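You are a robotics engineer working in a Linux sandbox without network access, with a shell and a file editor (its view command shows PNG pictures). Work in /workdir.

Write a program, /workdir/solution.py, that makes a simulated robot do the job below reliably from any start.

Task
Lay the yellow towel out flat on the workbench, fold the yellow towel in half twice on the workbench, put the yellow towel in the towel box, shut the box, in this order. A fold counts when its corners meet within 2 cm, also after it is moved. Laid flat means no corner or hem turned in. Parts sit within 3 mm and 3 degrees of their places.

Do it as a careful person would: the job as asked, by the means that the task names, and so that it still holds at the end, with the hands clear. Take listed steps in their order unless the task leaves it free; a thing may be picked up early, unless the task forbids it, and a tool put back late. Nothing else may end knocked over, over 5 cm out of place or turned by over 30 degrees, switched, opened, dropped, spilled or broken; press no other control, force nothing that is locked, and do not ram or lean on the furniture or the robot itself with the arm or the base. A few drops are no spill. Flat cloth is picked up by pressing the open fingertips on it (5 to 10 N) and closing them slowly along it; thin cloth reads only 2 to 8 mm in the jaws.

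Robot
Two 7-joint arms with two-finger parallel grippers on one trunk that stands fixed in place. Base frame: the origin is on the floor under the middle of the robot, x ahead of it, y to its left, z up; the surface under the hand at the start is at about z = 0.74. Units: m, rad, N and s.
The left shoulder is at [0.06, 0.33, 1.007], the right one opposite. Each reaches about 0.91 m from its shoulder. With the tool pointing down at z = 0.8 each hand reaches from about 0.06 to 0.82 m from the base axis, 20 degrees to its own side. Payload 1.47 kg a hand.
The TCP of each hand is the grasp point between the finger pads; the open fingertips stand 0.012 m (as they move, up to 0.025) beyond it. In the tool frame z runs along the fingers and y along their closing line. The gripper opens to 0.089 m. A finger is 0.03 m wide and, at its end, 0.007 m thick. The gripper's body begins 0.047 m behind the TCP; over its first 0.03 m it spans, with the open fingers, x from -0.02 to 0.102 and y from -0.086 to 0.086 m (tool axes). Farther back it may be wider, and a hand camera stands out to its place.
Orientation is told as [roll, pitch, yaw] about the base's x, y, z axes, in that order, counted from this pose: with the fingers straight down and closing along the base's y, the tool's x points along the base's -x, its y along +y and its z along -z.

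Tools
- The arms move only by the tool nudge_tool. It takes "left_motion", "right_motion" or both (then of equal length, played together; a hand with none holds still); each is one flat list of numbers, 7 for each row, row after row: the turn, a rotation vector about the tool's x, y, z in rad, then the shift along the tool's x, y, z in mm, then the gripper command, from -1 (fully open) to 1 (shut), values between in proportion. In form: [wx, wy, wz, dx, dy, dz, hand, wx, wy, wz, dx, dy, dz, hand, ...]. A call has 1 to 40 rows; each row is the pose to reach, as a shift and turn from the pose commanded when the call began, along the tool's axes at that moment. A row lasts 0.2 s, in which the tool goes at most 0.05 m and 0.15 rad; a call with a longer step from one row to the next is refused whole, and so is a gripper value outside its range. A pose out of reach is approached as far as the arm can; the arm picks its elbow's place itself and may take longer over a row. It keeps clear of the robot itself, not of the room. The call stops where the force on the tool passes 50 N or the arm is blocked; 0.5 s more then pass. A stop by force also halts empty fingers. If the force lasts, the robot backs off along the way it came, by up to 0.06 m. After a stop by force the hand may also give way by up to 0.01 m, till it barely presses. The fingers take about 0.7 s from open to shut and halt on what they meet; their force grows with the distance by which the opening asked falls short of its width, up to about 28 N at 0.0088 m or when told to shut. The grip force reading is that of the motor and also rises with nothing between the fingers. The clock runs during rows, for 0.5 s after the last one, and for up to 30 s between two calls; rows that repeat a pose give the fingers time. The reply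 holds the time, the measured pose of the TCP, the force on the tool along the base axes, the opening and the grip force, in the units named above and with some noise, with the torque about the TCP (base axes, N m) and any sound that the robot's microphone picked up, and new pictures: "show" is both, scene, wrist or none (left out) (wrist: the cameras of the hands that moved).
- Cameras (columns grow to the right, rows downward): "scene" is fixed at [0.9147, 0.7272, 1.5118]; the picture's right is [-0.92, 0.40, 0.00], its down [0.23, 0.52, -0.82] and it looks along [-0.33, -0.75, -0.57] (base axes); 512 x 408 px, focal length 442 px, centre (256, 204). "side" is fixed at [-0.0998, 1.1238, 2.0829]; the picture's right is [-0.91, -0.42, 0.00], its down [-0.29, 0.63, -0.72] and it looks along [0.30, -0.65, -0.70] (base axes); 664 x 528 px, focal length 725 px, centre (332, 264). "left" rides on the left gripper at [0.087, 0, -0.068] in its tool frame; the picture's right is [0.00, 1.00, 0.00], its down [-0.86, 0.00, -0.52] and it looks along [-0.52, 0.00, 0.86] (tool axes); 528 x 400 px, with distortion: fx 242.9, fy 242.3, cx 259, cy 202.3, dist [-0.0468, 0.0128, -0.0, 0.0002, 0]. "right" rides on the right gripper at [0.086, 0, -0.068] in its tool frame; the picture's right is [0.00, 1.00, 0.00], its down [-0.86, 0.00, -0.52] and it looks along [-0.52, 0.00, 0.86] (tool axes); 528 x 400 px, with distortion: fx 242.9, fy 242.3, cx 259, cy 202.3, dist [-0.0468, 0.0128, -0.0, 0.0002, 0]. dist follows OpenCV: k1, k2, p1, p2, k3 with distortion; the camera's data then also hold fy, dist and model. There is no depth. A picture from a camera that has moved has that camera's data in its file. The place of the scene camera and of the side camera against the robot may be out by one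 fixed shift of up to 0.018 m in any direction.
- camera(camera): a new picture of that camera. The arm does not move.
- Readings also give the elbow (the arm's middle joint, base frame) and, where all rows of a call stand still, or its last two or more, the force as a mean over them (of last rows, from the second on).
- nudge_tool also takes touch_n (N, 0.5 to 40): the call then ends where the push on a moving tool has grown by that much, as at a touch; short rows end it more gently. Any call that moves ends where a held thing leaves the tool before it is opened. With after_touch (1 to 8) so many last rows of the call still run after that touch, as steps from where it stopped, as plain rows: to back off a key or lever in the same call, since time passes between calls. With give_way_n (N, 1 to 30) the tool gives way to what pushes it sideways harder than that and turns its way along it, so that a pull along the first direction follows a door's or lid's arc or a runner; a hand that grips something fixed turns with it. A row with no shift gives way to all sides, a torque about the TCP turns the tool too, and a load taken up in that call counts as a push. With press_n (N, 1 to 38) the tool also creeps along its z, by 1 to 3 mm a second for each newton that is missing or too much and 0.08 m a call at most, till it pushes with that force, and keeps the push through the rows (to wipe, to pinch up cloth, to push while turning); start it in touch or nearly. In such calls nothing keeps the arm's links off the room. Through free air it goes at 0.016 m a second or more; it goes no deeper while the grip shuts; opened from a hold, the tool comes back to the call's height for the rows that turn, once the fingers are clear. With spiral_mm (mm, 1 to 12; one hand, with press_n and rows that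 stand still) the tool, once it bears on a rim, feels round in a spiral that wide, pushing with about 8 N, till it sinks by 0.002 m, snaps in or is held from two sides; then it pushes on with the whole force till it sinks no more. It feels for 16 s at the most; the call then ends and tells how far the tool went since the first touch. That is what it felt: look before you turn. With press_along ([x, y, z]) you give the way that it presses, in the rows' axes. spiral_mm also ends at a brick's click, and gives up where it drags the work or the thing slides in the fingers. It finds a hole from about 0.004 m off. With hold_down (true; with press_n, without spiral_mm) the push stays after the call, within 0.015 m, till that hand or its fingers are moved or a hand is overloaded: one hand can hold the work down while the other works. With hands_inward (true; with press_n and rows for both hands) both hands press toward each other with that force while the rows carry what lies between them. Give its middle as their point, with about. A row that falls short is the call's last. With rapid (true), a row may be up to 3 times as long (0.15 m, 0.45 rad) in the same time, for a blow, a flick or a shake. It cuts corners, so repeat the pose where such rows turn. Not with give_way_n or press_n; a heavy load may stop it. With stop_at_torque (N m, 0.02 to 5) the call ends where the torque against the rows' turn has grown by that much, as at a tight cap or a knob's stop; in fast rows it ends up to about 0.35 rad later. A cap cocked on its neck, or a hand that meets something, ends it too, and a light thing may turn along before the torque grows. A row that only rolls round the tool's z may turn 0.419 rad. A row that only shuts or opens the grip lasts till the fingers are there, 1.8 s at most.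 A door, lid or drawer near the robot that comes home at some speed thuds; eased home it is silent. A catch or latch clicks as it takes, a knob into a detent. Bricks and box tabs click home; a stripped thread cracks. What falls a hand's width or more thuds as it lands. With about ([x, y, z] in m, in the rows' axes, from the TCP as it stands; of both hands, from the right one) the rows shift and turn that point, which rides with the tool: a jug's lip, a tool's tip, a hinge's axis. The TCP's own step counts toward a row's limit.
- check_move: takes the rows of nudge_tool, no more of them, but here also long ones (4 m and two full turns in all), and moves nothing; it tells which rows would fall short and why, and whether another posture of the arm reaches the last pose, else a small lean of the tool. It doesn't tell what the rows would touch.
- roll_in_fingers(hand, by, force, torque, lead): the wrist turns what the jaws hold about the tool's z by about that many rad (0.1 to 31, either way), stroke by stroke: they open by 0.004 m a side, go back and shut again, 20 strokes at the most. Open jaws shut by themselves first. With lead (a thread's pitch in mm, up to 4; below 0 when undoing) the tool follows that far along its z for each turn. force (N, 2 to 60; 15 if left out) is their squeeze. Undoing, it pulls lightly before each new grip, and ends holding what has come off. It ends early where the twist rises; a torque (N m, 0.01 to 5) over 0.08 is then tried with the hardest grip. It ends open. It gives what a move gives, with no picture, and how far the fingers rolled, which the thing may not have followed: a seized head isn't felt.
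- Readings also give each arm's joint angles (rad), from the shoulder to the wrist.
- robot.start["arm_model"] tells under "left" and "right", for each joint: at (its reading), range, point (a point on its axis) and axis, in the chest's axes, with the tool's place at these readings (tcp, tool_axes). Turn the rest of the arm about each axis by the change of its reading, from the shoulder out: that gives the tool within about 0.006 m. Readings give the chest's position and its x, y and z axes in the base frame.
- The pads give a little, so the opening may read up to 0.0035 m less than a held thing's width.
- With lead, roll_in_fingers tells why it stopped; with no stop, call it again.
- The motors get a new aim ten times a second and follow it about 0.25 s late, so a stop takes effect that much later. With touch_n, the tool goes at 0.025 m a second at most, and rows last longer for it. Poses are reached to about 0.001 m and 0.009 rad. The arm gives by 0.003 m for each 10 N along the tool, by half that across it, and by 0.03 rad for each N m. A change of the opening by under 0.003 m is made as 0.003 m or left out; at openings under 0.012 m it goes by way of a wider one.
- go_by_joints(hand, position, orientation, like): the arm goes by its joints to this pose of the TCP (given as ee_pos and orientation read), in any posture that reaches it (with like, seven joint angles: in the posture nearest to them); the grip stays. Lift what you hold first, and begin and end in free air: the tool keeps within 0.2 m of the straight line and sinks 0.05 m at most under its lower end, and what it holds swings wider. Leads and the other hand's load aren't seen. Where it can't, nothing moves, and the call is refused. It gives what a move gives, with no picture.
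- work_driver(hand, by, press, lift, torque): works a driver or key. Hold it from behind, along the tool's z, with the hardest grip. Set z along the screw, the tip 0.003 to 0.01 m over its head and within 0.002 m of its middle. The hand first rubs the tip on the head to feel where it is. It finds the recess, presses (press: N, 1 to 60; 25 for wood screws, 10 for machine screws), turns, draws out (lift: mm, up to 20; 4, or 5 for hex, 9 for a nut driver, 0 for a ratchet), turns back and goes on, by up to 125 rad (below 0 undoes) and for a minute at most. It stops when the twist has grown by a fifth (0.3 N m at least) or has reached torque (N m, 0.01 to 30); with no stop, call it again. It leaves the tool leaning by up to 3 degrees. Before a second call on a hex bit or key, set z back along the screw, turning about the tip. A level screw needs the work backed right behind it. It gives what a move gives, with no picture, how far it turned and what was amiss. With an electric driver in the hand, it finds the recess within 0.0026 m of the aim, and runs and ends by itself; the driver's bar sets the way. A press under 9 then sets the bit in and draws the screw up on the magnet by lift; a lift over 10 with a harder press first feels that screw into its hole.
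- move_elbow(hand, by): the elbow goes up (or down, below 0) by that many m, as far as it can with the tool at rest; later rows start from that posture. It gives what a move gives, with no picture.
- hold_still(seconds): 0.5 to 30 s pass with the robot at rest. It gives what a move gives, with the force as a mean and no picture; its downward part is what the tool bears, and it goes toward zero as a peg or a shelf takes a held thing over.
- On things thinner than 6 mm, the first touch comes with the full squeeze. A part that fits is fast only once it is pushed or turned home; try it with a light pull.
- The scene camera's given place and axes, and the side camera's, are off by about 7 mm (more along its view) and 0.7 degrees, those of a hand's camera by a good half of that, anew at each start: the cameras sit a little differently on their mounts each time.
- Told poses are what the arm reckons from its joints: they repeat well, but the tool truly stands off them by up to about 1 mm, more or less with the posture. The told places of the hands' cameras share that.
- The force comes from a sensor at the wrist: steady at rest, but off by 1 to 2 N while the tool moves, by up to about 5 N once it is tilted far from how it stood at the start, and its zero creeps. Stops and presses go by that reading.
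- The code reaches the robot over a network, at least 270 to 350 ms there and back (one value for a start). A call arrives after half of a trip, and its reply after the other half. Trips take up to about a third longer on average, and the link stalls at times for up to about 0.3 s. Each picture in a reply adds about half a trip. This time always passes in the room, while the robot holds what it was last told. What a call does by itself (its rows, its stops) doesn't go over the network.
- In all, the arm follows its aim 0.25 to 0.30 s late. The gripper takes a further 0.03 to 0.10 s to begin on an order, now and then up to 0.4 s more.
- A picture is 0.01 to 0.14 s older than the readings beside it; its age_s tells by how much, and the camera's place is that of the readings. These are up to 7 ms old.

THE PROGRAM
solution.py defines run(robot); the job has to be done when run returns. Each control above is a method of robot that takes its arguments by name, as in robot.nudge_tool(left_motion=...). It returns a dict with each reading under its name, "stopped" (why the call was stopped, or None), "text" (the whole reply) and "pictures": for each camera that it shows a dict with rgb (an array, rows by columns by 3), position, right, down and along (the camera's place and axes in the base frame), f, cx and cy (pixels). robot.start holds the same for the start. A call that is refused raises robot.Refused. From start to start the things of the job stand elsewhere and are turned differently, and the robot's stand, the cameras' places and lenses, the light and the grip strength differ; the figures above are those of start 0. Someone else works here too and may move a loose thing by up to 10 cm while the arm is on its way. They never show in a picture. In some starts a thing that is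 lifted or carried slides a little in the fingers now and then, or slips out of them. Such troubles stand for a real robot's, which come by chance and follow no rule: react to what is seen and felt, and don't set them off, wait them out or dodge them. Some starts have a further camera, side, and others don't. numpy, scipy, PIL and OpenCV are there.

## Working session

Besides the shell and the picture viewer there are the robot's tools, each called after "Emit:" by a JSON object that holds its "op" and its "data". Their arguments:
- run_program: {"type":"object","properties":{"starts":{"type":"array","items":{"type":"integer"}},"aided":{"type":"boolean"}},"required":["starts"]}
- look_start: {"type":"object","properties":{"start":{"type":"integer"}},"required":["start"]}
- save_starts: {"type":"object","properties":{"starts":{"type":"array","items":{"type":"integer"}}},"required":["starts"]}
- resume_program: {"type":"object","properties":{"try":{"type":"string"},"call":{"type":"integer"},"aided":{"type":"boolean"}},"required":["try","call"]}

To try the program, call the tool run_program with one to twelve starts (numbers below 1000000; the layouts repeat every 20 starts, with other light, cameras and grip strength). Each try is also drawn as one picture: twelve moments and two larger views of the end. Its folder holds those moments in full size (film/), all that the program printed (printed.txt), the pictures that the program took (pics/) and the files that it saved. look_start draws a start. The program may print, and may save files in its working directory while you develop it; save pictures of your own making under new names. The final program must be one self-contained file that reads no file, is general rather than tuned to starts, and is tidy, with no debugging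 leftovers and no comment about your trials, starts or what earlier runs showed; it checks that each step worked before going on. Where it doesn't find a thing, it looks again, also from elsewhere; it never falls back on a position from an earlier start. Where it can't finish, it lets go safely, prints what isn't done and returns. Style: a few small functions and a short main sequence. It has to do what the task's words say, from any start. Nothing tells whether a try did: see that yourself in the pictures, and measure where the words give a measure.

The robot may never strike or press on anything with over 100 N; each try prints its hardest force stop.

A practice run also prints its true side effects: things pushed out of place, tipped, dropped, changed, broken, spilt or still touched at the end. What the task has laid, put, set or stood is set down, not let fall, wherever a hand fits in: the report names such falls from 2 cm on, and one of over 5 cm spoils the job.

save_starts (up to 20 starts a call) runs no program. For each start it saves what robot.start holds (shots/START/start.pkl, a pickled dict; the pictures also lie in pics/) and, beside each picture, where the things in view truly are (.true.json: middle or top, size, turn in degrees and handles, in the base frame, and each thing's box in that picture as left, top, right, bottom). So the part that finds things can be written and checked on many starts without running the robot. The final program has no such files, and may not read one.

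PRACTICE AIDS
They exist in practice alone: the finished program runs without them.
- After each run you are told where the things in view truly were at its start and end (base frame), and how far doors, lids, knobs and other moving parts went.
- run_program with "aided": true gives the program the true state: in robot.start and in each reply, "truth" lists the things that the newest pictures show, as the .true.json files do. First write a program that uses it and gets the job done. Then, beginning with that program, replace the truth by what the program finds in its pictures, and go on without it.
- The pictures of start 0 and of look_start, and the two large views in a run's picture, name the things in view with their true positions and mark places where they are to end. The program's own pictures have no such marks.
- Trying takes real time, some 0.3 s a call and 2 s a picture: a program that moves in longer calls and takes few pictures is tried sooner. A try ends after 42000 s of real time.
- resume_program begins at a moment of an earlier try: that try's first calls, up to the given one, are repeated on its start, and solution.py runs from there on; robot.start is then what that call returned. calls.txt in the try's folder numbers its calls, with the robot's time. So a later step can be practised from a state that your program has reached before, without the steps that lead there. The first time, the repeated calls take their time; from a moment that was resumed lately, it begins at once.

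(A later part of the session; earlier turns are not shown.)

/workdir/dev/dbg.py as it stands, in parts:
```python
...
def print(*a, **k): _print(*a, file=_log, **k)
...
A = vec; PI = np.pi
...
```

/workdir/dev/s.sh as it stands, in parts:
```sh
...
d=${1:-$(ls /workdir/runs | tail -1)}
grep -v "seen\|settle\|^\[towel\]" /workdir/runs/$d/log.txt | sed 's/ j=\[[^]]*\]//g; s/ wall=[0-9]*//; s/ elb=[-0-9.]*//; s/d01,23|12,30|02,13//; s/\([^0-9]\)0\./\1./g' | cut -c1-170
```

Emit:
{"op": "run_program", "data": {"starts": [80,83,84,85,86,87,88,89,90,91,94,96], "aided": true}}

```text
start 80: the program ran to its end; ended at 1184 s after 447 calls; force stops 1, the hardest at 50 N; side effects: none; picture: runs/069_start80/film.png
truly, at the start (base frame, m): yellow towel middle [0.739, 0.195, 0.762], its own corners [[0.768, 0.141, 0.76], [0.842, 0.264, 0.796], [0.641, 0.281, 0.776], [0.644, 0.102, 0.747]], 32% lying open; workbench top [0.647, -0.245, 0.74], turned -90.0 degrees; towel box top [0.467, -0.585, 0.745], turned -90.0 degrees; towel box lid middle [0.425, 0.177, 0.757], turned -1.0 degrees; drip tray middle [0.74, 0.192, 0.754], turned -89.0 degrees
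truly, at the end (base frame, m): yellow towel middle [0.394, -0.288, 0.757], its own corners [[0.354, -0.384, 0.743], [0.441, -0.346, 0.743], [0.5, -0.31, 0.743], [0.518, -0.288, 0.745]], 27% lying open; workbench top [0.647, -0.245, 0.74], turned -90.0 degrees; towel box top [0.474, -0.587, 0.745], turned -89.0 degrees; towel box lid middle [0.473, 0.211, 0.757], turned -1.0 degrees; towel box middle [0.474, -0.587, 0.767], turned -89.0 degrees

start 83: the program ran to its end; ended at 1057 s after 392 calls; force stops 0; side effects: none; picture: runs/069_start83/film.png
truly, at the start (base frame, m): yellow towel middle [0.666, 0.242, 0.762], its own corners [[0.704, 0.194, 0.76], [0.755, 0.328, 0.796], [0.554, 0.309, 0.776], [0.589, 0.133, 0.747]], 32% lying open; workbench top [0.647, -0.195, 0.74], turned -90.0 degrees; towel box top [0.467, -0.535, 0.745], turned -90.0 degrees; towel box lid middle [0.397, 0.168, 0.757], turned 10.0 degrees; drip tray middle [0.667, 0.239, 0.754], turned -78.0 degrees; towel box middle [0.467, -0.535, 0.767], turned -90.0 degrees
truly, at the end (base frame, m): yellow towel middle [0.464, -0.525, 0.757], its own corners [[0.542, -0.602, 0.756], [0.545, -0.598, 0.748], [0.554, -0.6, 0.768], [0.57, -0.59, 0.751]], 28% lying open; workbench top [0.647, -0.195, 0.74], turned -90.0 degrees; towel box top [0.467, -0.535, 0.745], turned -90.0 degrees; towel box lid middle [0.467, -0.536, 0.805], turned 90.0 degrees; towel box middle [0.467, -0.535, 0.767], turned -90.0 degrees

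start 84: the program ran to its end; ended at 1110 s after 436 calls; force stops 1, the hardest at 65 N; side effects: none; picture: runs/069_start84/film.png
truly, at the start (base frame, m): yellow towel middle [0.7, 0.128, 0.762], its own corners [[0.749, 0.092, 0.76], [0.762, 0.235, 0.796], [0.574, 0.162, 0.776], [0.656, 0.002, 0.747]], 32% lying open; workbench top [0.647, -0.245, 0.74], turned -90.0 degrees; towel box top [0.467, -0.585, 0.745], turned -90.0 degrees; towel box lid middle [0.42, 0.114, 0.757], turned 9.0 degrees; drip tray middle [0.702, 0.125, 0.754], turned -63.0 degrees
truly, at the end (base frame, m): yellow towel middle [0.497, -0.58, 0.757], its own corners [[0.595, -0.654, 0.763], [0.598, -0.64, 0.758], [0.588, -0.637, 0.753], [0.589, -0.646, 0.748]], 27% lying open; workbench top [0.647, -0.245, 0.74], turned -90.0 degrees; towel box top [0.484, -0.587, 0.745], turned -89.0 degrees; towel box lid middle [0.484, -0.585, 0.805], turned 91.0 degrees; towel box middle [0.484, -0.587, 0.767], turned -89.0 degrees

start 85: the program ran to its end; ended at 1123 s after 450 calls; force stops 0; side effects: none; picture: runs/069_start85/film.png
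truly, at the start (base frame, m): yellow towel middle [0.726, 0.275, 0.762], its own corners [[0.768, 0.231, 0.76], [0.808, 0.369, 0.796], [0.609, 0.333, 0.776], [0.659, 0.161, 0.747]], 32% lying open; workbench top [0.647, -0.095, 0.74], turned -90.0 degrees; towel box top [0.467, -0.435, 0.745], turned -90.0 degrees; towel box lid middle [0.413, 0.275, 0.757], turned 170.0 degrees; towel box middle [0.467, -0.435, 0.767], turned -90.0 degrees
truly, at the end (base frame, m): yellow towel middle [0.47, -0.434, 0.759], its own corners [[0.536, -0.494, 0.748], [0.575, -0.477, 0.748], [0.573, -0.489, 0.753], [0.573, -0.493, 0.761]], 26% lying open; workbench top [0.647, -0.095, 0.74], turned -90.0 degrees; towel box top [0.467, -0.435, 0.745], turned -90.0 degrees; towel box lid middle [0.476, 0.017, 0.757], turned -129.0 degrees; towel box middle [0.467, -0.435, 0.767], turned -90.0 degrees

start 86: the program ran to its end; ended at 1197 s after 468 calls; force stops 1, the hardest at 136 N; side effects: none; picture: runs/069_start86/film.png
truly, at the start (base frame, m): yellow towel middle [0.733, 0.271, 0.762], its own corners [[0.734, 0.21, 0.76], [0.856, 0.287, 0.796], [0.683, 0.392, 0.776], [0.606, 0.23, 0.747]], 32% lying open; workbench top [0.647, -0.145, 0.74], turned -90.0 degrees; towel box top [0.467, -0.485, 0.745], turned -90.0 degrees; towel box lid middle [0.395, 0.24, 0.757], turned -172.0 degrees
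truly, at the end (base frame, m): yellow towel middle [0.508, -0.482, 0.759], its own corners [[0.601, -0.541, 0.781], [0.6, -0.537, 0.787], [0.58, -0.549, 0.748], [0.601, -0.539, 0.772]], 26% lying open; workbench top [0.647, -0.145, 0.74], turned -90.0 degrees; towel box top [0.483, -0.486, 0.745], turned -89.0 degrees; towel box lid middle [0.396, 0.257, 0.757], turned -179.0 degrees; towel box middle [0.483, -0.486, 0.767], turned -89.0 degrees

start 87: the program ran to its end; ended at 1162 s after 430 calls; force stops 0; side effects: none; picture: runs/069_start87/film.png
truly, at the start (base frame, m): yellow towel middle [0.705, 0.293, 0.762], its own corners [[0.748, 0.25, 0.76], [0.782, 0.39, 0.796], [0.585, 0.345, 0.776], [0.642, 0.175, 0.747]], 32% lying open; workbench top [0.647, -0.145, 0.74], turned -90.0 degrees; towel box top [0.467, -0.485, 0.745], turned -90.0 degrees; towel box lid middle [0.405, 0.227, 0.757], turned -8.0 degrees; drip tray middle [0.706, 0.29, 0.754], turned -71.0 degrees; towel box middle [0.467, -0.485, 0.767], turned -90.0 degrees
truly, at the end (base frame, m): yellow towel middle [0.501, -0.48, 0.76], its own corners [[0.585, -0.535, 0.748], [0.585, -0.544, 0.757], [0.575, -0.521, 0.748], [0.58, -0.531, 0.748]], 26% lying open; workbench top [0.647, -0.145, 0.74], turned -90.0 degrees; towel box lid middle [0.469, -0.485, 0.805], turned 90.0 degrees; towel box middle [0.468, -0.485, 0.767], turned -90.0 degrees

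start 88: the program ran to its end; ended at 1177 s after 466 calls; force stops 1, the hardest at 59 N; side effects: none; picture: runs/069_start88/film.png
truly, at the start (base frame, m): yellow towel middle [0.658, 0.233, 0.762], its own corners [[0.687, 0.18, 0.76], [0.759, 0.304, 0.796], [0.557, 0.317, 0.776], [0.564, 0.138, 0.747]], 32% lying open; workbench top [0.597, -0.195, 0.74], turned -90.0 degrees; towel box top [0.417, -0.535, 0.745], turned -90.0 degrees; towel box lid middle [0.379, 0.177, 0.757], turned -2.0 degrees; towel box middle [0.417, -0.535, 0.767], turned -90.0 degrees; drip tray middle [0.658, 0.23, 0.754], turned -87.0 degrees
truly, at the end (base frame, m): yellow towel middle [0.445, -0.152, 0.743], its own corners [[0.582, 0.056, 0.746], [0.309, 0.04, 0.754], [0.309, -0.348, 0.743], [0.583, -0.342, 0.751]], 100% lying open; workbench top [0.597, -0.195, 0.74], turned -90.0 degrees; towel box top [0.435, -0.536, 0.745], turned -89.0 degrees; towel box lid middle [0.383, 0.187, 0.757], turned -1.0 degrees; towel box middle [0.435, -0.536, 0.767], turned -89.0 degrees

start 89: the program ran to its end; ended at 1128 s after 429 calls; force stops 0; side effects: none; picture: runs/069_start89/film.png
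truly, at the start (base frame, m): yellow towel middle [0.571, 0.186, 0.762], its own corners [[0.602, 0.134, 0.76], [0.67, 0.261, 0.796], [0.468, 0.267, 0.776], [0.481, 0.088, 0.747]], 33% lying open; workbench top [0.597, -0.195, 0.74], turned -90.0 degrees; towel box top [0.417, -0.535, 0.745], turned -90.0 degrees; towel box lid middle [0.344, 0.198, 0.757], turned 0.0 degrees; drip tray middle [0.571, 0.183, 0.754], turned -86.0 degrees; towel box middle [0.417, -0.535, 0.767], turned -90.0 degrees
truly, at the end (base frame, m): yellow towel middle [0.393, -0.259, 0.755], its own corners [[0.294, -0.205, 0.743], [0.438, -0.212, 0.777], [0.385, -0.112, 0.749], [0.415, -0.209, 0.745]], 35% lying open; workbench top [0.597, -0.195, 0.74], turned -90.0 degrees; towel box top [0.417, -0.535, 0.745], turned -90.0 degrees; towel box lid middle [0.344, 0.198, 0.757], turned 0.0 degrees; towel box middle [0.417, -0.535, 0.767], turned -90.0 degrees

start 90: the program ran to its end; ended at 1169 s after 433 calls; force stops 0; side effects: none; picture: runs/069_start90/film.png
truly, at the start (base frame, m): yellow towel middle [0.705, 0.164, 0.762], its own corners [[0.698, 0.103, 0.76], [0.829, 0.163, 0.796], [0.672, 0.29, 0.776], [0.574, 0.14, 0.747]], 33% lying open; workbench top [0.697, -0.195, 0.74], turned -90.0 degrees; towel box top [0.517, -0.535, 0.745], turned -90.0 degrees; towel box lid middle [0.436, 0.186, 0.757], turned -2.0 degrees; drip tray middle [0.703, 0.161, 0.754], turned -123.0 degrees; towel box middle [0.517, -0.535, 0.767], turned -90.0 degrees
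truly, at the end (base frame, m): yellow towel middle [0.473, -0.151, 0.743], its own corners [[0.613, 0.057, 0.746], [0.338, 0.041, 0.757], [0.339, -0.343, 0.753], [0.611, -0.343, 0.743]], 100% lying open; workbench top [0.697, -0.195, 0.74], turned -90.0 degrees; towel box top [0.517, -0.535, 0.745], turned -90.0 degrees; towel box lid middle [0.437, 0.206, 0.757], turned 0.0 degrees; towel box middle [0.517, -0.535, 0.767], turned -90.0 degrees

start 91: the program ran to its end; ended at 1162 s after 463 calls; force stops 0; side effects: none; picture: runs/069_start91/film.png
truly, at the start (base frame, m): yellow towel middle [0.607, 0.361, 0.762], its own corners [[0.636, 0.308, 0.76], [0.709, 0.431, 0.796], [0.507, 0.446, 0.776], [0.513, 0.267, 0.747]], 32% lying open; workbench top [0.597, -0.095, 0.74], turned -90.0 degrees; towel box top [0.417, -0.435, 0.745], turned -90.0 degrees; towel box lid middle [0.339, 0.215, 0.757], turned 167.0 degrees; towel box middle [0.417, -0.435, 0.767], turned -90.0 degrees; drip tray middle [0.607, 0.358, 0.754], turned -88.0 degrees
truly, at the end (base frame, m): yellow towel middle [0.381, -0.059, 0.747], its own corners [[0.449, -0.271, 0.743], [0.433, -0.25, 0.751], [0.429, 0.144, 0.743], [0.45, 0.127, 0.744]], 51% lying open; workbench top [0.597, -0.095, 0.74], turned -90.0 degrees; towel box top [0.417, -0.435, 0.745], turned -90.0 degrees; towel box lid middle [0.34, 0.305, 0.757], turned -179.0 degrees; towel box middle [0.417, -0.435, 0.767], turned -90.0 degrees; drip tray middle [0.607, 0.358, 0.754], turned -88.0 degrees

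start 94: the program ran to its end; ended at 1158 s after 441 calls; force stops 1, the hardest at 73 N; side effects: none; picture: runs/069_start94/film.png
truly, at the start (base frame, m): yellow towel middle [0.602, 0.137, 0.762], its own corners [[0.633, 0.084, 0.76], [0.702, 0.21, 0.796], [0.5, 0.218, 0.776], [0.511, 0.039, 0.747]], 32% lying open; workbench top [0.647, -0.245, 0.74], turned -90.0 degrees; towel box top [0.467, -0.585, 0.745], turned -90.0 degrees; towel box lid middle [0.377, 0.119, 0.757], turned -2.0 degrees; drip tray middle [0.603, 0.133, 0.754], turned -86.0 degrees
truly, at the end (base frame, m): yellow towel middle [0.44, -0.213, 0.743], its own corners [[0.576, -0.013, 0.757], [0.307, -0.013, 0.748], [0.303, -0.403, 0.743], [0.576, -0.405, 0.743]], 100% lying open; workbench top [0.647, -0.245, 0.74], turned -90.0 degrees; towel box top [0.486, -0.587, 0.745], turned -89.0 degrees; towel box lid middle [0.375, 0.147, 0.757], turned -1.0 degrees; towel box middle [0.486, -0.587, 0.767], turned -89.0 degrees

start 96: the program ran to its end; ended at 996 s after 385 calls; force stops 2, the hardest at 62 N; side effects: none; picture: runs/069_start96/film.png
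truly, at the start (base frame, m): yellow towel middle [0.716, 0.22, 0.762], its own corners [[0.749, 0.169, 0.76], [0.811, 0.298, 0.796], [0.609, 0.296, 0.776], [0.63, 0.117, 0.747]], 32% lying open; workbench top [0.597, -0.195, 0.74], turned -90.0 degrees; towel box top [0.417, -0.535, 0.745], turned -90.0 degrees; towel box lid middle [0.37, 0.198, 0.757], turned 2.0 degrees; drip tray middle [0.716, 0.217, 0.754], turned -83.0 degrees; towel box middle [0.417, -0.535, 0.767], turned -90.0 degrees
truly, at the end (base frame, m): yellow towel middle [0.473, -0.541, 0.758], its own corners [[0.561, -0.609, 0.748], [0.57, -0.594, 0.748], [0.57, -0.6, 0.758], [0.571, -0.6, 0.764]], 27% lying open; workbench top [0.597, -0.195, 0.74], turned -90.0 degrees; towel box top [0.45, -0.538, 0.745], turned -87.0 degrees; towel box lid middle [0.37, 0.198, 0.757], turned 2.0 degrees; towel box middle [0.45, -0.538, 0.767], turned -87.0 degrees
```

```bash
cd /workdir; python3 dev/harvest.py 069; python3 dev/cyc.py 069 | sed -E 's/ 38,1,12,/ /; s/ p[0-9.]+\(-?[0-9]+\)//g; s/\{centre://; s/,yaw.*//' | cut -c1-200
```

```text
25
80 58,117 n12s sh-3,17 j7,5>7,5 F1 -1,2|5,12 j9>8 F2 1,2|0,2|-2,-9 11 OK ~9 j20>15 BOX 8,0|11,0|17,0 17 !?stopped in row 5 (right hand): the f 
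80 58,117 n3 sh-11,10 j8,5>6,5 F1 -1,5|6,16 j8>8 F2 0,6|3,13|1,5 13 OK ~13 j17>14 BOX -4,14|-3,25|-3,26 26 NO END 27 
80 50,117 HTnTnHTnTnHTnTnHTsTnHT
83 50,117 HTSSSnSnHSSSSSsSSHTSSSH?the towel does not come to lie flat
83 50,104 n4 sh-12,3 j5,5>5,5 F1 0,-1|-2,1 j9>8 F2 5,-4|-10,14|-1,-8 24 NO ~26 j17>13 BOX 2,-4|-10,23|-1,5 30 NO END 30 SHUT 0.467,-0.536,0.805
84 50,104 k
84 50,117 n12 sh-2,11 j6,3>6,3 F1 -1,-5|-2,9 j10>9 F2 1,-5|-9,5|0,-12 19 OK ~17 j17>14 BOX 0,2|-11,16|1,-2 22 !?stopped in row 5 (right hand): the f 
84 58,117 n7 sh-1,6 j8,9>4,9 F1 -7,-10|-3,14 j8>8 F2 -9,-2|-7,4|3,-2 12 NO ~12 j16>14 BOX -10,0|-7,9|5,6 16 NO END 18 !s SHUT 0.484,-0.585,0.805
85 58,117 n11s sh-12,-4 j13,6>5,5 F1 8,0|5,6 !W 
85 50,104 n4 sh-13,4 j5,4>5,4 F1 -2,1|8,14 j8>7 F2 0,2|3,1|-7,-3 11 OK ~9 j16>13 BOX 1,14|6,16|0,14 17 OK END 18 
85 50,104 n4 sh-16,-8 j6,5>6,5 F1 -1,0|5,18 j8>8 F2 -2,2|12,-2|7,-4 15 OK ~16 j19>16 BOX -17,38|-4,36|-1,35 42 NO END 43 !s BOX -17,39|-5,37|-1,37 43 !s !k 
86 50,104 n5 sh-2,3 j6,7>6,7 F1 -2,-2|4,10 j9>8 F2 -1,-1|-1,4|-2,-7 11 OK ~9 j16>12 BOX 12,-1|10,10|12,7 14 NO END 15 
86 50,104 n3 sh4,10 j6,5>6,5 F1 -6,-9|2,10 j9>9 F2 -6,-7|-8,11|0,-19 31 NO ~26 j14>12 !?the box is nowhere to be seen 
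86 58,117 n12 sh-1,0 j5,6>5,6 F1 0,5|6,9 j9>8 F2 1,4|-1,8|-6,0 9 OK ~9 j19>15 BOX -8,22|-8,22|-10,20 23 !?stopped in row 5 (right hand): the f 
87 50,104 HTSSnSnHSnTSSnSSHTSsTSSSS?the towel does not come to lie flat
87 58,117 n8 sh-8,2 j6,5>6,5 F1 -1,1|1,7 j9>9 F2 -1,1|-2,16|2,1 16 OK ~17 j17>12 BOX 11,6|16,11|19,12 22 NO END 25 BOX 10,5|14,10|23,10 25 SHUT 0.469,-0.485,0.805
88 58,117 n5 sh-9,1 j4,5>4,4 F1 4,1|10,12 j11>8 F2 4,3|3,10|-3,3 10 OK ~11 j19>13 BOX -1,9|-1,15|-6,13 15 OK END 17 
88 50,104 n4 sh0,15 j4,7>3,7 F1 -4,-12|0,15 j10>8 F2 -5,-9|-3,-2|0,-13 13 OK ~11 j19>16 BOX -13,24|-6,25|8,19 27 !?stopped in row 5 (right hand): the f 
88 58,104 HTnTnHTnTnHTnTnHTSSnSHTSS
89 58,104 n4 sh-8,2 j6,4>6,4 F1 -3,4|20,13 !W 
89 50,117 n5 sh-5,5 j8,3>4,3 F1 1,-4|2,16 j10>7 F2 1,-3|-8,4|-4,-11 16 OK ~13 j18>14 BOX -5,2|-11,5|-5,-3 12 OK END 14 
89 58,117 HTnTsHTSSSSHSSSSHTSSSH?the towel does not come to lie flat
90 50,117 n4 sh-7,-6 j6,5>5,5 F1 0,4|17,17 !W 
90 58,117 n13 sh-12,-2 j5,7>5,6 F1 -2,2|2,12 j9>7 F2 -2,3|0,4|-4,-4 9 OK ~8 j18>13 BOX -5,8|-4,9|-8,9 12 OK END 14 
90 58,104 n10s sh-22,0 
91 58,117 k
91 50,104 n9s sh-9,-6 j5,5>5,5 F1 -2,-2|1,20 j8>7 F2 1,-2|-1,-5|-5,-4 6 OK ~6 j17>14 BOX -3,12|-10,11|-17,16 23 OK END 25 
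91 50,104 n9 sh-8,16 j8,6>3,6 F1 -3,-7|3,10 j10>8 F2 -3,-5|-8,10|1,-8 20 NO ~20 j16>12 BOX -9,1|-14,16|-2,-2 22 NO END 21 
91 58,104 HTnTSSSS
94 50,117 n6 sh5,14 j5,5>5,5 F1 -3,-5|2,10 j10>8 F2 -2,-3|-5,11|-1,-9 20 NO ~18 j16>13 BOX -3,-1|-3,11|5,-5 18 NO END 17 
94 58,117 n9 sh-8,4 j7,5>7,5 F1 0,2|2,6 j9>8 F2 -1,3|-1,8|-5,-3 12 OK ~12 j18>14 BOX -6,9|-2,9|-5,2 11 !?stopped in row 5 (right hand): the f 
94 50,104 n9s sh-3,2 
96 58,117 n4 sh-14,8 j6,5>6,3 F1 2,2|-4,5 j14>13 F2 2,2|-5,3|-4,-6 10 OK ~9 j16>14 BOX 0,14|0,13|-4,8 14 OK END 14 
96 50,104 n4 sh-20,-4 j6,8>5,7 F1 0,4|7,9 j9>7 F2 0,5|9,-1|1,-10 15 OK ~14 j17>14 BOX -1,-12|2,11|0,5 23 !?stopped in row 5 (right hand): the f 
96 50,117 n5 sh-15,-7 j5,6>5,6 F1 -2,0|2,17 j8>7 F2 -2,0|4,-4|1,-9 9 OK ~9 j18>15 BOX -15,10|-9,10|-8,11 18 !?stopped in row 5 (right hand): the f 
```

```bash
cd /workdir && for s in 86 84 96; do grep -B5 -A1 "stopped in row 5 (right hand): the force" runs/069_start$s/log.txt | head -7 | cut -c1-250; echo; done; for s in 80 88; do tac runs/069_start$s/log.txt | sed '/@cycle/q' | tac | grep "== trail\|press\|RECOVER\|pinched\|seen" | sed -E 's/wall=.*\| r/r/; s/np.float64//; s/size=.*clear=\S+//' | head -22 | cut -c1-210; echo; done
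```

```text
@box    A2 [-8,22,21] B2 [-8,22,34] B1 [-10,20,40] MAX 23 zA1 5 top 42 t=1174
== stowed True
    true [[0.584,-0.541,0.782],[0.582,-0.539,0.788],[0.562,-0.549,0.748],[0.584,-0.541,0.769]] top 0.788 open 0.26 REL [[22,8,21],[22,8,34],[20,10,40]] MAX 23
    press [-1] [np.float64(5.2)]
@  probe box 18.0 reach [17,39,39,37]
   !! 1191.3 stops so far: 1, the hardest at 136 N | stopped in row 5 (right hand): the force on the tool passed its limit at 136 N (the readings are from after the stop); the commanded pose is now the measured one
[after] t=1191.3 wall=2398 elb=-0.58 | l [0.378,0.621,1.017] w=0.0888 j=[-0.6,-0.2,-0.1,2.1,-0.0,1.2,-0.7] | r [0.57,-0.517,0.809] w=0.0036 j=[0.0,0.4,-0.4,2.1,0.5,0.5,0.9]

@box    A2 [0,2,5] B2 [-11,16,11] B1 [1,-2,21] MAX 22 zA1 5 top 44 t=614
== stowed True
    true [[0.565,-0.653,0.769],[0.583,-0.641,0.759],[0.569,-0.652,0.753],[0.567,-0.652,0.748]] top 0.79 open 0.27 REL [[2,0,5],[16,11,11],[-2,-1,21]] MAX 22
    press [-2] [np.float64(5.3)]
@  probe box 14.7 reach [22,24,38,20]
   !! 632.2 stops so far: 1, the hardest at 65 N | stopped in row 5 (right hand): the force on the tool passed its limit at 65 N (the readings are from after the stop); the commanded pose is now the measured one
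[after] t=632.2 wall=1247 elb=-0.48 | l [0.379,0.62,1.022] w=0.0886 j=[-0.7,-0.2,0.0,2.1,0.0,1.2,-0.7] | r [0.571,-0.623,0.809] w=0.0035 j=[0.0,0.6,-0.6,1.9,0.7,0.7,0.5]

@box    A2 [-1,-12,3] B2 [2,11,18] B1 [0,5,30] MAX 23 zA1 8 top 38 t=633
== stowed True
    true [[0.518,-0.595,0.751],[0.506,-0.594,0.754],[0.529,-0.597,0.769],[0.523,-0.595,0.781]] top 0.784 open 0.27 REL [[-12,1,3],[11,-2,18],[5,0,30]] MAX 23
    press [-2] [np.float64(4.6)]
@  probe box 17.6 reach [25,13,36,30]
   !! 650.2 stops so far: 1, the hardest at 61 N | stopped in row 5 (right hand): the force on the tool passed its limit at 61 N (the readings are from after the stop); the commanded pose is now the measured one
[after] t=650.2 wall=1239 elb=-0.59 | l [0.378,0.619,1.018] w=0.0883 j=[-0.1,-0.2,-0.6,2.1,-0.1,1.2,-0.6] | r [0.519,-0.571,0.808] w=0.0032 j=[-0.1,0.3,-0.4,2.2,0.5,0.5,0.7]

    seen a=0.272  (0.577,-0.511)f1.4c1@134 (0.363,-0.513)f1.6c0@235 (0.397,-0.657)f1.8c0@158 (0.585,-0.650)f1.0c3@5
== trail right heap [ 0.5  -0.58] c0@83
    press [-2] [(6.0)]
[pinched] t=903.8 r [0.506,-0.584,0.788] w=0.0191 j=[-0.2,0.4,-0.3,2.1,0.2,0.7,0.9]
    seen a=0.178  (0.386,-0.276)f4.2c1@119 (0.335,-0.251)f3.3c0@154 (0.255,-0.297)f1.9c0@163 (0.292,-0.436)f1.5c0@99 (0.411,-0.395)f2.2c2@6
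== trail right tip [ 0.3  -0.42] c0@83
    press [-2] [(6.0)]
[RECOVER] t=930.3 r [0.303,-0.419,0.774] w=0.0 j=[0.0,-0.3,-0.5,3.0,-0.3,0.4,0.5]
    seen a=0.178  (0.423,-0.382)f3.2c2@7 (0.336,-0.244)f2.6c0@155 (0.256,-0.293)f1.7c0@169 (0.317,-0.429)f1.9c0@91
== trail right tip [ 0.33 -0.26] c0@138
    press [0] [(6.7)]
[RECOVER] t=943.5 r [0.335,-0.264,0.792] w=0.0 j=[0.4,-0.3,-0.2,2.9,-0.1,0.5,0.4]
    seen a=0.181  (0.342,-0.240)f2.6c0@157 (0.258,-0.289)f1.5c0@165 (0.305,-0.427)f1.7c0@90 (0.415,-0.391)f3.3c2@5
== trail right heap [ 0.34 -0.34] c0@71
    press [-3] [(4.5)]
[pinched] t=961.0 r [0.345,-0.337,0.794] w=0.0191 j=[0.5,-0.3,-0.6,2.9,-0.3,0.5,-1.4]
    seen a=0.192  (0.419,-0.392)f5.3c2@3 (0.414,-0.330)f4.5c0@56 (0.336,-0.241)f2.4c0@158 (0.250,-0.316)f1.7c0@166 (0.321,-0.439)f2.4c0@97
== trail right tip [ 0.34 -0.26] c0@140
    press [-2] [(5.7)]
[RECOVER] t=987.0 r [0.339,-0.261,0.786] w=0.0 j=[0.3,-0.2,-0.1,2.9,-0.0,0.5,0.2]
    seen a=0.190  (0.348,-0.239)f1.7c0@157 (0.257,-0.296)f1.7c0@163 (0.307,-0.437)f2.2c3@93 (0.407,-0.401)f6.7c2@5 (0.414,-0.335)f3.8c0@60
== trail right tip [ 0.34 -0.26] c0@139

    seen a=0.278  (0.549,-0.476)f2.3c2@106 (0.346,-0.469)f1.1c3@221 (0.356,-0.623)f1.3c3@175 (0.543,-0.610)f1.9c0@8
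== trail right heap [ 0.43 -0.54] c3@115
    press [-2] [(6.8)]
[pinched] t=725.9 r [0.43,-0.539,0.783] w=0.0185 j=[-0.0,0.2,-0.5,2.4,0.2,0.5,-2.2]
    seen a=0.224  (0.441,-0.199)f2.7c2@126 (0.285,-0.226)f2.3c3@125 (0.282,-0.374)f1.0c3@104 (0.439,-0.365)f4.0c0@3 (0.447,-0.329)f7.8c1@1
== trail right tip [ 0.43 -0.22] c2@106
    press [-2] [(6.2)]
[RECOVER] t=752.9 r [0.432,-0.216,0.778] w=0.0015 j=[0.1,0.1,0.2,2.5,-0.1,0.5,0.9]
    seen a=0.236  (0.448,-0.200)f3.4c2@126 (0.280,-0.227)f1.7c3@129 (0.279,-0.376)f1.0c3@113 (0.445,-0.364)f3.8c0@5 (0.454,-0.326)f8.1c1@1
== trail right tip [ 0.44 -0.22] c2@107
    press [-2] [(5.9)]
[RECOVER] t=769.5 r [0.437,-0.216,0.778] w=0.0015 j=[0.0,0.1,0.3,2.5,-0.1,0.5,1.0]
    seen a=0.239  (0.455,-0.202)f3.8c1@124 (0.278,-0.225)f1.5c3@133 (0.280,-0.373)f1.0c3@114 (0.448,-0.362)f3.6c0@5 (0.456,-0.324)f8.2c1@2
== trail right heap [ 0.37 -0.29] c3@27
    press [-2] [(6.4)]
[pinched] t=789.9 r [0.37,-0.287,0.782] w=0.0152 j=[0.3,-0.1,-0.1,2.8,-0.0,0.4,-1.4]
    seen a=0.197  (0.418,-0.194)f2.3c2@128 (0.273,-0.244)f3.3c3@102 (0.295,-0.371)f1.8c3@82 (0.407,-0.370)f4.7c0@9 (0.426,-0.328)f6.4c1@1
== trail right tip [ 0.41 -0.21] c2@108
    press [-2] [(6.0)]
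[RECOVER] t=817.8 r [0.41,-0.212,0.778] w=0.0 j=[0.0,0.1,0.3,2.6,-0.1,0.5,0.9]
    seen a=0.204  (0.427,-0.198)f3.0c2@123 (0.283,-0.228)f2.5c3@109 (0.304,-0.376)f1.7c3@85 (0.422,-0.365)f5.1c0@4 (0.439,-0.325)f7.1c1@1
== trail right tip [ 0.42 -0.22] c2@104
```

```bash
cd /workdir && python3 dev/reg3.py 069 | cut -c1-140; grep -A14 "MAX 23" runs/069_start91/log.txt | grep "probe box"; python3 - <<'E'
import glob,re
for b in '040 050 061 063 065 069'.split():
    n={'S':[0,0],'T':[0,0],'H':[0,0]}
    for f in glob.glob(f'runs/{b}_*/log.txt'):
        for p in re.split(r'(?=== )',open(f).read()):
            k='S' if p.startswith('== spread') else None if not p.startswith('== trail') else 'H' if 'heap' in p[:30] else 'T'
            if k: n[k][1]+=1; n[k][0]+='no cloth' in p
    print(b,n)
E
```

```text
87 1021.9 depth  40  43  57  43 | hem  30  29  28  34 | z   0   5  13  19 | [17, 12] | change  12   3 , 19  -6 , 15   9
83  944.5 depth  40  35  56  37 | hem  28  32  18  28 | z   0   7  13  20 | [17, 13] | change  -3   1 ,  0   7 , -1   8
80  806.0 depth  46  52  58  51 | hem  26  26  29  29 | z   0   6  12  21 | [17, 14] | change  -4   8 , -6  12 , -6  20
91  896.1 depth  46  41  58  41 | hem  29  27  22  33 | z   0   6  16  19 | [16, 12] | change  -7   6 , -6   5 , -6   3
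86 1137.2 depth  47  51  55  47 | hem  32  32  31  26 | z   0   6  16  20 | [19, 15] | change  -8  18 , -7  14 , -4  20
94  343.9 depth  47  43  57  40 | hem  32  31  27  34 | z   0   6  15  21 | [16, 13] | change  -2   3 ,  1   1 ,  3   2
88  325.1 depth  48  50  57  52 | hem  31  35  36  30 | z   0   5  14  19 | [19, 13] | change  -5   6 , -5   5 , -5   9
90  758.3 depth  48  51  53  46 | hem  30  27  30  27 | z   0   5  12  25 | [18, 13] | change  -2   5 , -4   4 , -5  11
86  311.7 depth  48  47  53  44 | hem  35  33  34  34 | z   1   7  17  20 | [16, 12] | change  13   0 , 11   5 , 12  11
94  806.7 depth  48  51  57  45 | hem  33  32  32  29 | z   0   6  16  19 | [18, 14] | change  -5   6 , -1   0 , -1   5
96  282.6 depth  51  54  56  47 | hem  31  33  27  28 | z   0   5  17  20 | [16, 14] | change  -2  11 ,  4   8 , -2  12
85  655.8 depth  51  54  54  51 | hem  31  32  35  27 | z   0   9  16  22 | [16, 13] | change   0  11 ,  2  13 ,  4  15
91  435.3 depth  52  51  48  51 | hem  32  32  30  26 | z   0  10  15  23 | [17, 14] | change  -4  13 , -9  15 ,-12  17
84  576.9 depth  52  47  57  42 | hem  33  33  23  32 | z   0   6  16  22 | [17, 14] | change   0   7 , -1  11 ,  2   8
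80  543.2 depth  52  55  55  46 | hem  30  31  30  30 | z   2   8  16  21 | [20, 15] | change   7  -3 , 11  -3 , 16   6
89  467.3 depth  54  51  58  46 | hem  31  32  24  30 | z   0   6  10  20 | [18, 14] | change  -6   5 , -4   1 , -3   5
96  595.2 depth  55  60  55  46 | hem  26  24  34  28 | z   0   6  14  22 | [17, 14] | change   0 -17 , -6  11 , -2  14
84  983.2 depth  56  54  60  56 | hem  30  22  24  34 | z   0   6  11  17 | [16, 14] | change  -2   2 , -1   5 ,  1   6
85  960.5 depth  57  58  56  54 | hem  19  16  32  29 | z   0   5  12  24 | [19, 16] | change -14  36 ,-16  38 ,-10  38
96  935.9 depth  57  57  54  49 | hem  30  28  34  33 | z   0   6  13  25 | [18, 15] | change -13  10 ,-13  13 ,-11  19
88  647.8 depth  59  49  57  49 | hem  30  25  27  33 | z   0   6  16  22 | [19, 16] | change  -8  34 , -3  27 ,  5  29
@  probe box 14.4 reach [22,34,33,38]
@  probe box 12.4 reach [0,12,11,16]
@  probe box 12.6 reach [15,12,5,-2]
040 {'S': [26, 139], 'T': [1, 36], 'H': [0, 39]}
050 {'S': [15, 105], 'T': [0, 32], 'H': [0, 30]}
061 {'S': [20, 59], 'T': [2, 22], 'H': [0, 22]}
063 {'S': [3, 100], 'T': [0, 26], 'H': [0, 27]}
065 {'S': [7, 120], 'T': [8, 58], 'H': [0, 49]}
069 {'S': [10, 154], 'T': [18, 71], 'H': [0, 59]}
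```

```bash
cd /workdir && cat > dev/seq.py <<'E'
import glob,re,sys
for a in sys.argv[1:]:
    run,k=a.split(':'); c=open(f'/workdir/runs/{run}/log.txt').read().split('@cycle')[1+int(k)]; o=[]
    for p in re.split(r'(?=== )',c)[1:]:
        h=p.split('\n')[0]; A=re.findall(r'seen a=(\S+)',p)
        if not h.startswith(('== spread','== trail')) or not A: continue
        o.append(('S' if 'spread' in h else 'H' if 'heap' in h else 'T')+('' if 'heap' in h else '('+' '.join(re.findall(r'f\d\.\d |c\d@\d+|len \S+',h)).replace('  ',':').replace('len 0','')+')')+('!' if 'Trying' in p else '')+A[0][1:4])
    print(run,' '.join(o))
E
python3 dev/seq.py 069_start83:0 069_start87:0 069_start89:2 065_start63:0 069_start80:0 069_start84:1
python3 - <<'E'
import glob,re,numpy as np
D=[]
for f in glob.glob('/workdir/runs/0[4-6]*/log.txt'):
  for c in open(f).read().split('@cycle')[1:]:
    last=None
    for p in re.split(r'(?=== )',c):
        h=p.split('\n')[0]; A=re.findall(r'seen a=(\S+)',p)
        if h.startswith('== spread') and A and last and 'Trying' not in p:
            fl=[float(x) for x in re.findall(r'f(\d\.\d)',h)]; d=[int(x) for x in re.findall(r'@(\d+)',h)]
            if len(d)==2: D.append((max(fl),sum(fl),max(d),float(h.split()[-1]),last,float(A[0])))
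        if A: last=float(A[-1])
D=np.array(D); print(len(D))
for lo,hi in ((.32,.335),(.335,.35),(.35,.37),(.37,.40),(.40,.432),(.432,.6)):
    print(lo,*[f'| f<{b}: n={m.sum()} true={np.mean(D[m,2]<35):.2f} before={D[m,4].mean():.2f} after={D[m,5].mean():.2f}' for a,b in ((0,2),(2,3.2),(3.2,9)) for m in [(D[:,3]>=lo)&(D[:,3]<hi)&(D[:,0]>=a)&(D[:,0]<b)&(D[:,4]<.85)] if m.any()])
E
```

```text
069_start83 H.35 T(c0@20).33 S(f0.6:c2@9 f4.3:c0@19 .434).49 S(f1.3:c3@119 f4.3:c0@14 .413).75 S(f0.8:c2@4 f0.7:c1@0 .399)!.75 S(f1.3:c2@3 f1.0:c1@2 .392)!.77 H.36 S(f1.0:c2@1 f2.7:c1@112 .328).68 S(f1.3:c2@11 f1.2:c0@73 .427).57 S(f2.3:c2@18 f0.8:c1@1 .382).60 S(f3.7:c2@24 f0.7:c1@14 .397).99 S(f0.8:c3@1 f1.2:c0@1 .401)!.58 S(f0.9:c2@3 f0.6:c1@6 .400).98 S(f0.8:c3@1 f0.9:c0@2 .402).99 H.31 T(c2@19).56 S(f1.1:c1@137 f1.2:c2@1 .379).40 S(f1.8:c1@141 f1.1:c2@19 .400).42 S(f0.8:c1@1 f0.8:c2@7 .374).57 H!.33
069_start87 H.30 T(c1@21).47 S(f2.6:c2@136 f1.2:c1@2 .359).70 S(f1.3:c3@5 f1.1:c0@0 .397)!.73 S(f1.5:c3@7 f0.9:c0@1 .385)!.78 H.30 S(f0.9:c3@0 f1.5:c1@103 .326)!.31 T(c3@19).47 S(f0.7:c1@1 f0.8:c3@10 .388).59 S(f0.6:c1@7 f3.8:c2@37 .385)!.63 S(f0.8:c0@1 f4.7:c3@1 .376).57 S(f0.6:c1@1 f2.0:c2@14 .395).45 H.33 T(c2@36).41 S(f4.0:c0@12 f3.5:c2@92 .445)!.30 T(c1@113).41 S(f1.3:c3@3 f1.7:c1@141 .361).65 S(f4.0:c3@14 f1.3:c0@1 .388).78 S(f3.0:c3@16 f0.5:c0@2 .362).88 S(f0.6:c2@1 f0.7:c1@5 .400)!.99
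069_start89 H.19 T(c1@18)!.20 T(c3@116)!.27 H.31 T(c3@20).53 S(f0.9:c1@107 f1.1:c3@18 .402).68 S(f2.4:c1@99 f0.8:c3@10 .414).68 S(f1.4:c1@109 f0.7:c3@5 .412).72 S(f1.6:c1@112 f1.0:c2@0 .410).51 H.44 S(f0.9:c1@71 f3.0:c2@103 .411).56 S(f1.1:c1@2 f1.3:c2@94 .396).43 S(f0.8:c1@8 f0.8:c2@98 .380).45 S(f1.4:c1@7 f2.4:c2@100 .392).46 H.30 T(c3@20).55 S(f1.0:c1@3 f1.2:c3@5 .462).59 S(f1.1:c0@1 f0.9:c3@0 .376).42 S(f2.8:c0@16 f1.8:c3@8 .366).42 H!.34
065_start63 H.27 T(c1@22).52 S(f1.5:c3@94 f2.3:c0@86 .385).39 S(f0.6:c3@120 f1.0:c0@95 .372).38 S(f0.9:c3@122 f1.7:c1@41 .386).33 H.30 S(f0.7:c1@1 f2.4:c2@128 .326)!.29 T(c1@22).44 S(f0.9:c3@0 f1.3:c1@9 .408).32 S(f4.1:c3@11 f4.0:c1@1 .413).61 S(f1.9:c3@13 f1.1:c0@1 .365)!.61 S(f1.7:c3@17 f1.4:c0@0 .360)!.41 H.41 S(f1.7:c3@3 f2.9:c1@87 .348)!.40 S(f1.4:c3@2 f3.7:c1@81 .341).62 S(f3.3:c3@9 f1.0:c0@1 .372).84 S(f1.1:c2@35 f0.9:c1@2 .363).97 S(f1.0:c3@0 f1.1:c0@2 .395).98 S(f0.6:c3@7 f0.6:c0@7 .394).99 S(f0.5:c3@7 f0.9:c0@5 .393)!.99
069_start80 H.38 T(c1@18).52 S(f3.4:c3@102 f3.1:c0@75 .353).36 S(f0.6:c3@5 f1.4:c0@95 .364).87 S(f0.8:c2@3 f1.0:c1@3 .398)!.59 S(f0.6:c2@3 f1.7:c0@3 .348).37 S(f1.5:c3@73 f4.5:c0@17 .372).81 H.38 T(c3@54).45 S(f0.7:c1@3 f2.3:c3@91 .382).49 S(f1.2:c1@5 f1.4:c3@52 .397).55 S(f1.3:c0@3 f0.7:c3@4 .397).96
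069_start84 H.31 T(c1@20).52 S(f0.9:c3@2 f1.3:c1@2 .414).40 S(f4.5:c3@12 f2.2:c1@4 .425).43 S(f4.0:c3@12 f1.7:c1@3 .427).50 H.28 T(c1@40).41 S(f2.5:c3@3 f1.7:c1@63 .398).44 S(f1.0:c2@2 f2.8:c1@32 .365).64 S(f0.8:c3@0 f3.7:c1@41 .422).58 S(f0.5:c3@16 f1.2:c0@2 .380).97 S(f1.2:c2@3 f0.6:c1@2 .398).97
552
0.32 | f<2: n=10 true=0.20 before=0.55 after=0.72 | f<3.2: n=9 true=0.22 before=0.47 after=0.62 | f<9: n=3 true=0.00 before=0.41 after=0.59
0.335 | f<2: n=21 true=0.24 before=0.52 after=0.67 | f<3.2: n=14 true=0.21 before=0.46 after=0.57 | f<9: n=4 true=0.25 before=0.39 after=0.74
0.35 | f<2: n=19 true=0.68 before=0.52 after=0.85 | f<3.2: n=19 true=0.53 before=0.50 after=0.65 | f<9: n=14 true=0.57 before=0.49 after=0.72
0.37 | f<2: n=111 true=0.62 before=0.56 after=0.76 | f<3.2: n=56 true=0.45 before=0.53 after=0.69 | f<9: n=44 true=0.68 before=0.49 after=0.74
0.4 | f<2: n=57 true=0.37 before=0.60 after=0.65 | f<3.2: n=33 true=0.27 before=0.54 after=0.69 | f<9: n=24 true=0.33 before=0.47 after=0.61
0.432 | f<2: n=13 true=0.92 before=0.60 after=0.53 | f<3.2: n=11 true=0.73 before=0.54 after=0.53 | f<9: n=7 true=0.57 before=0.41 after=0.45
```

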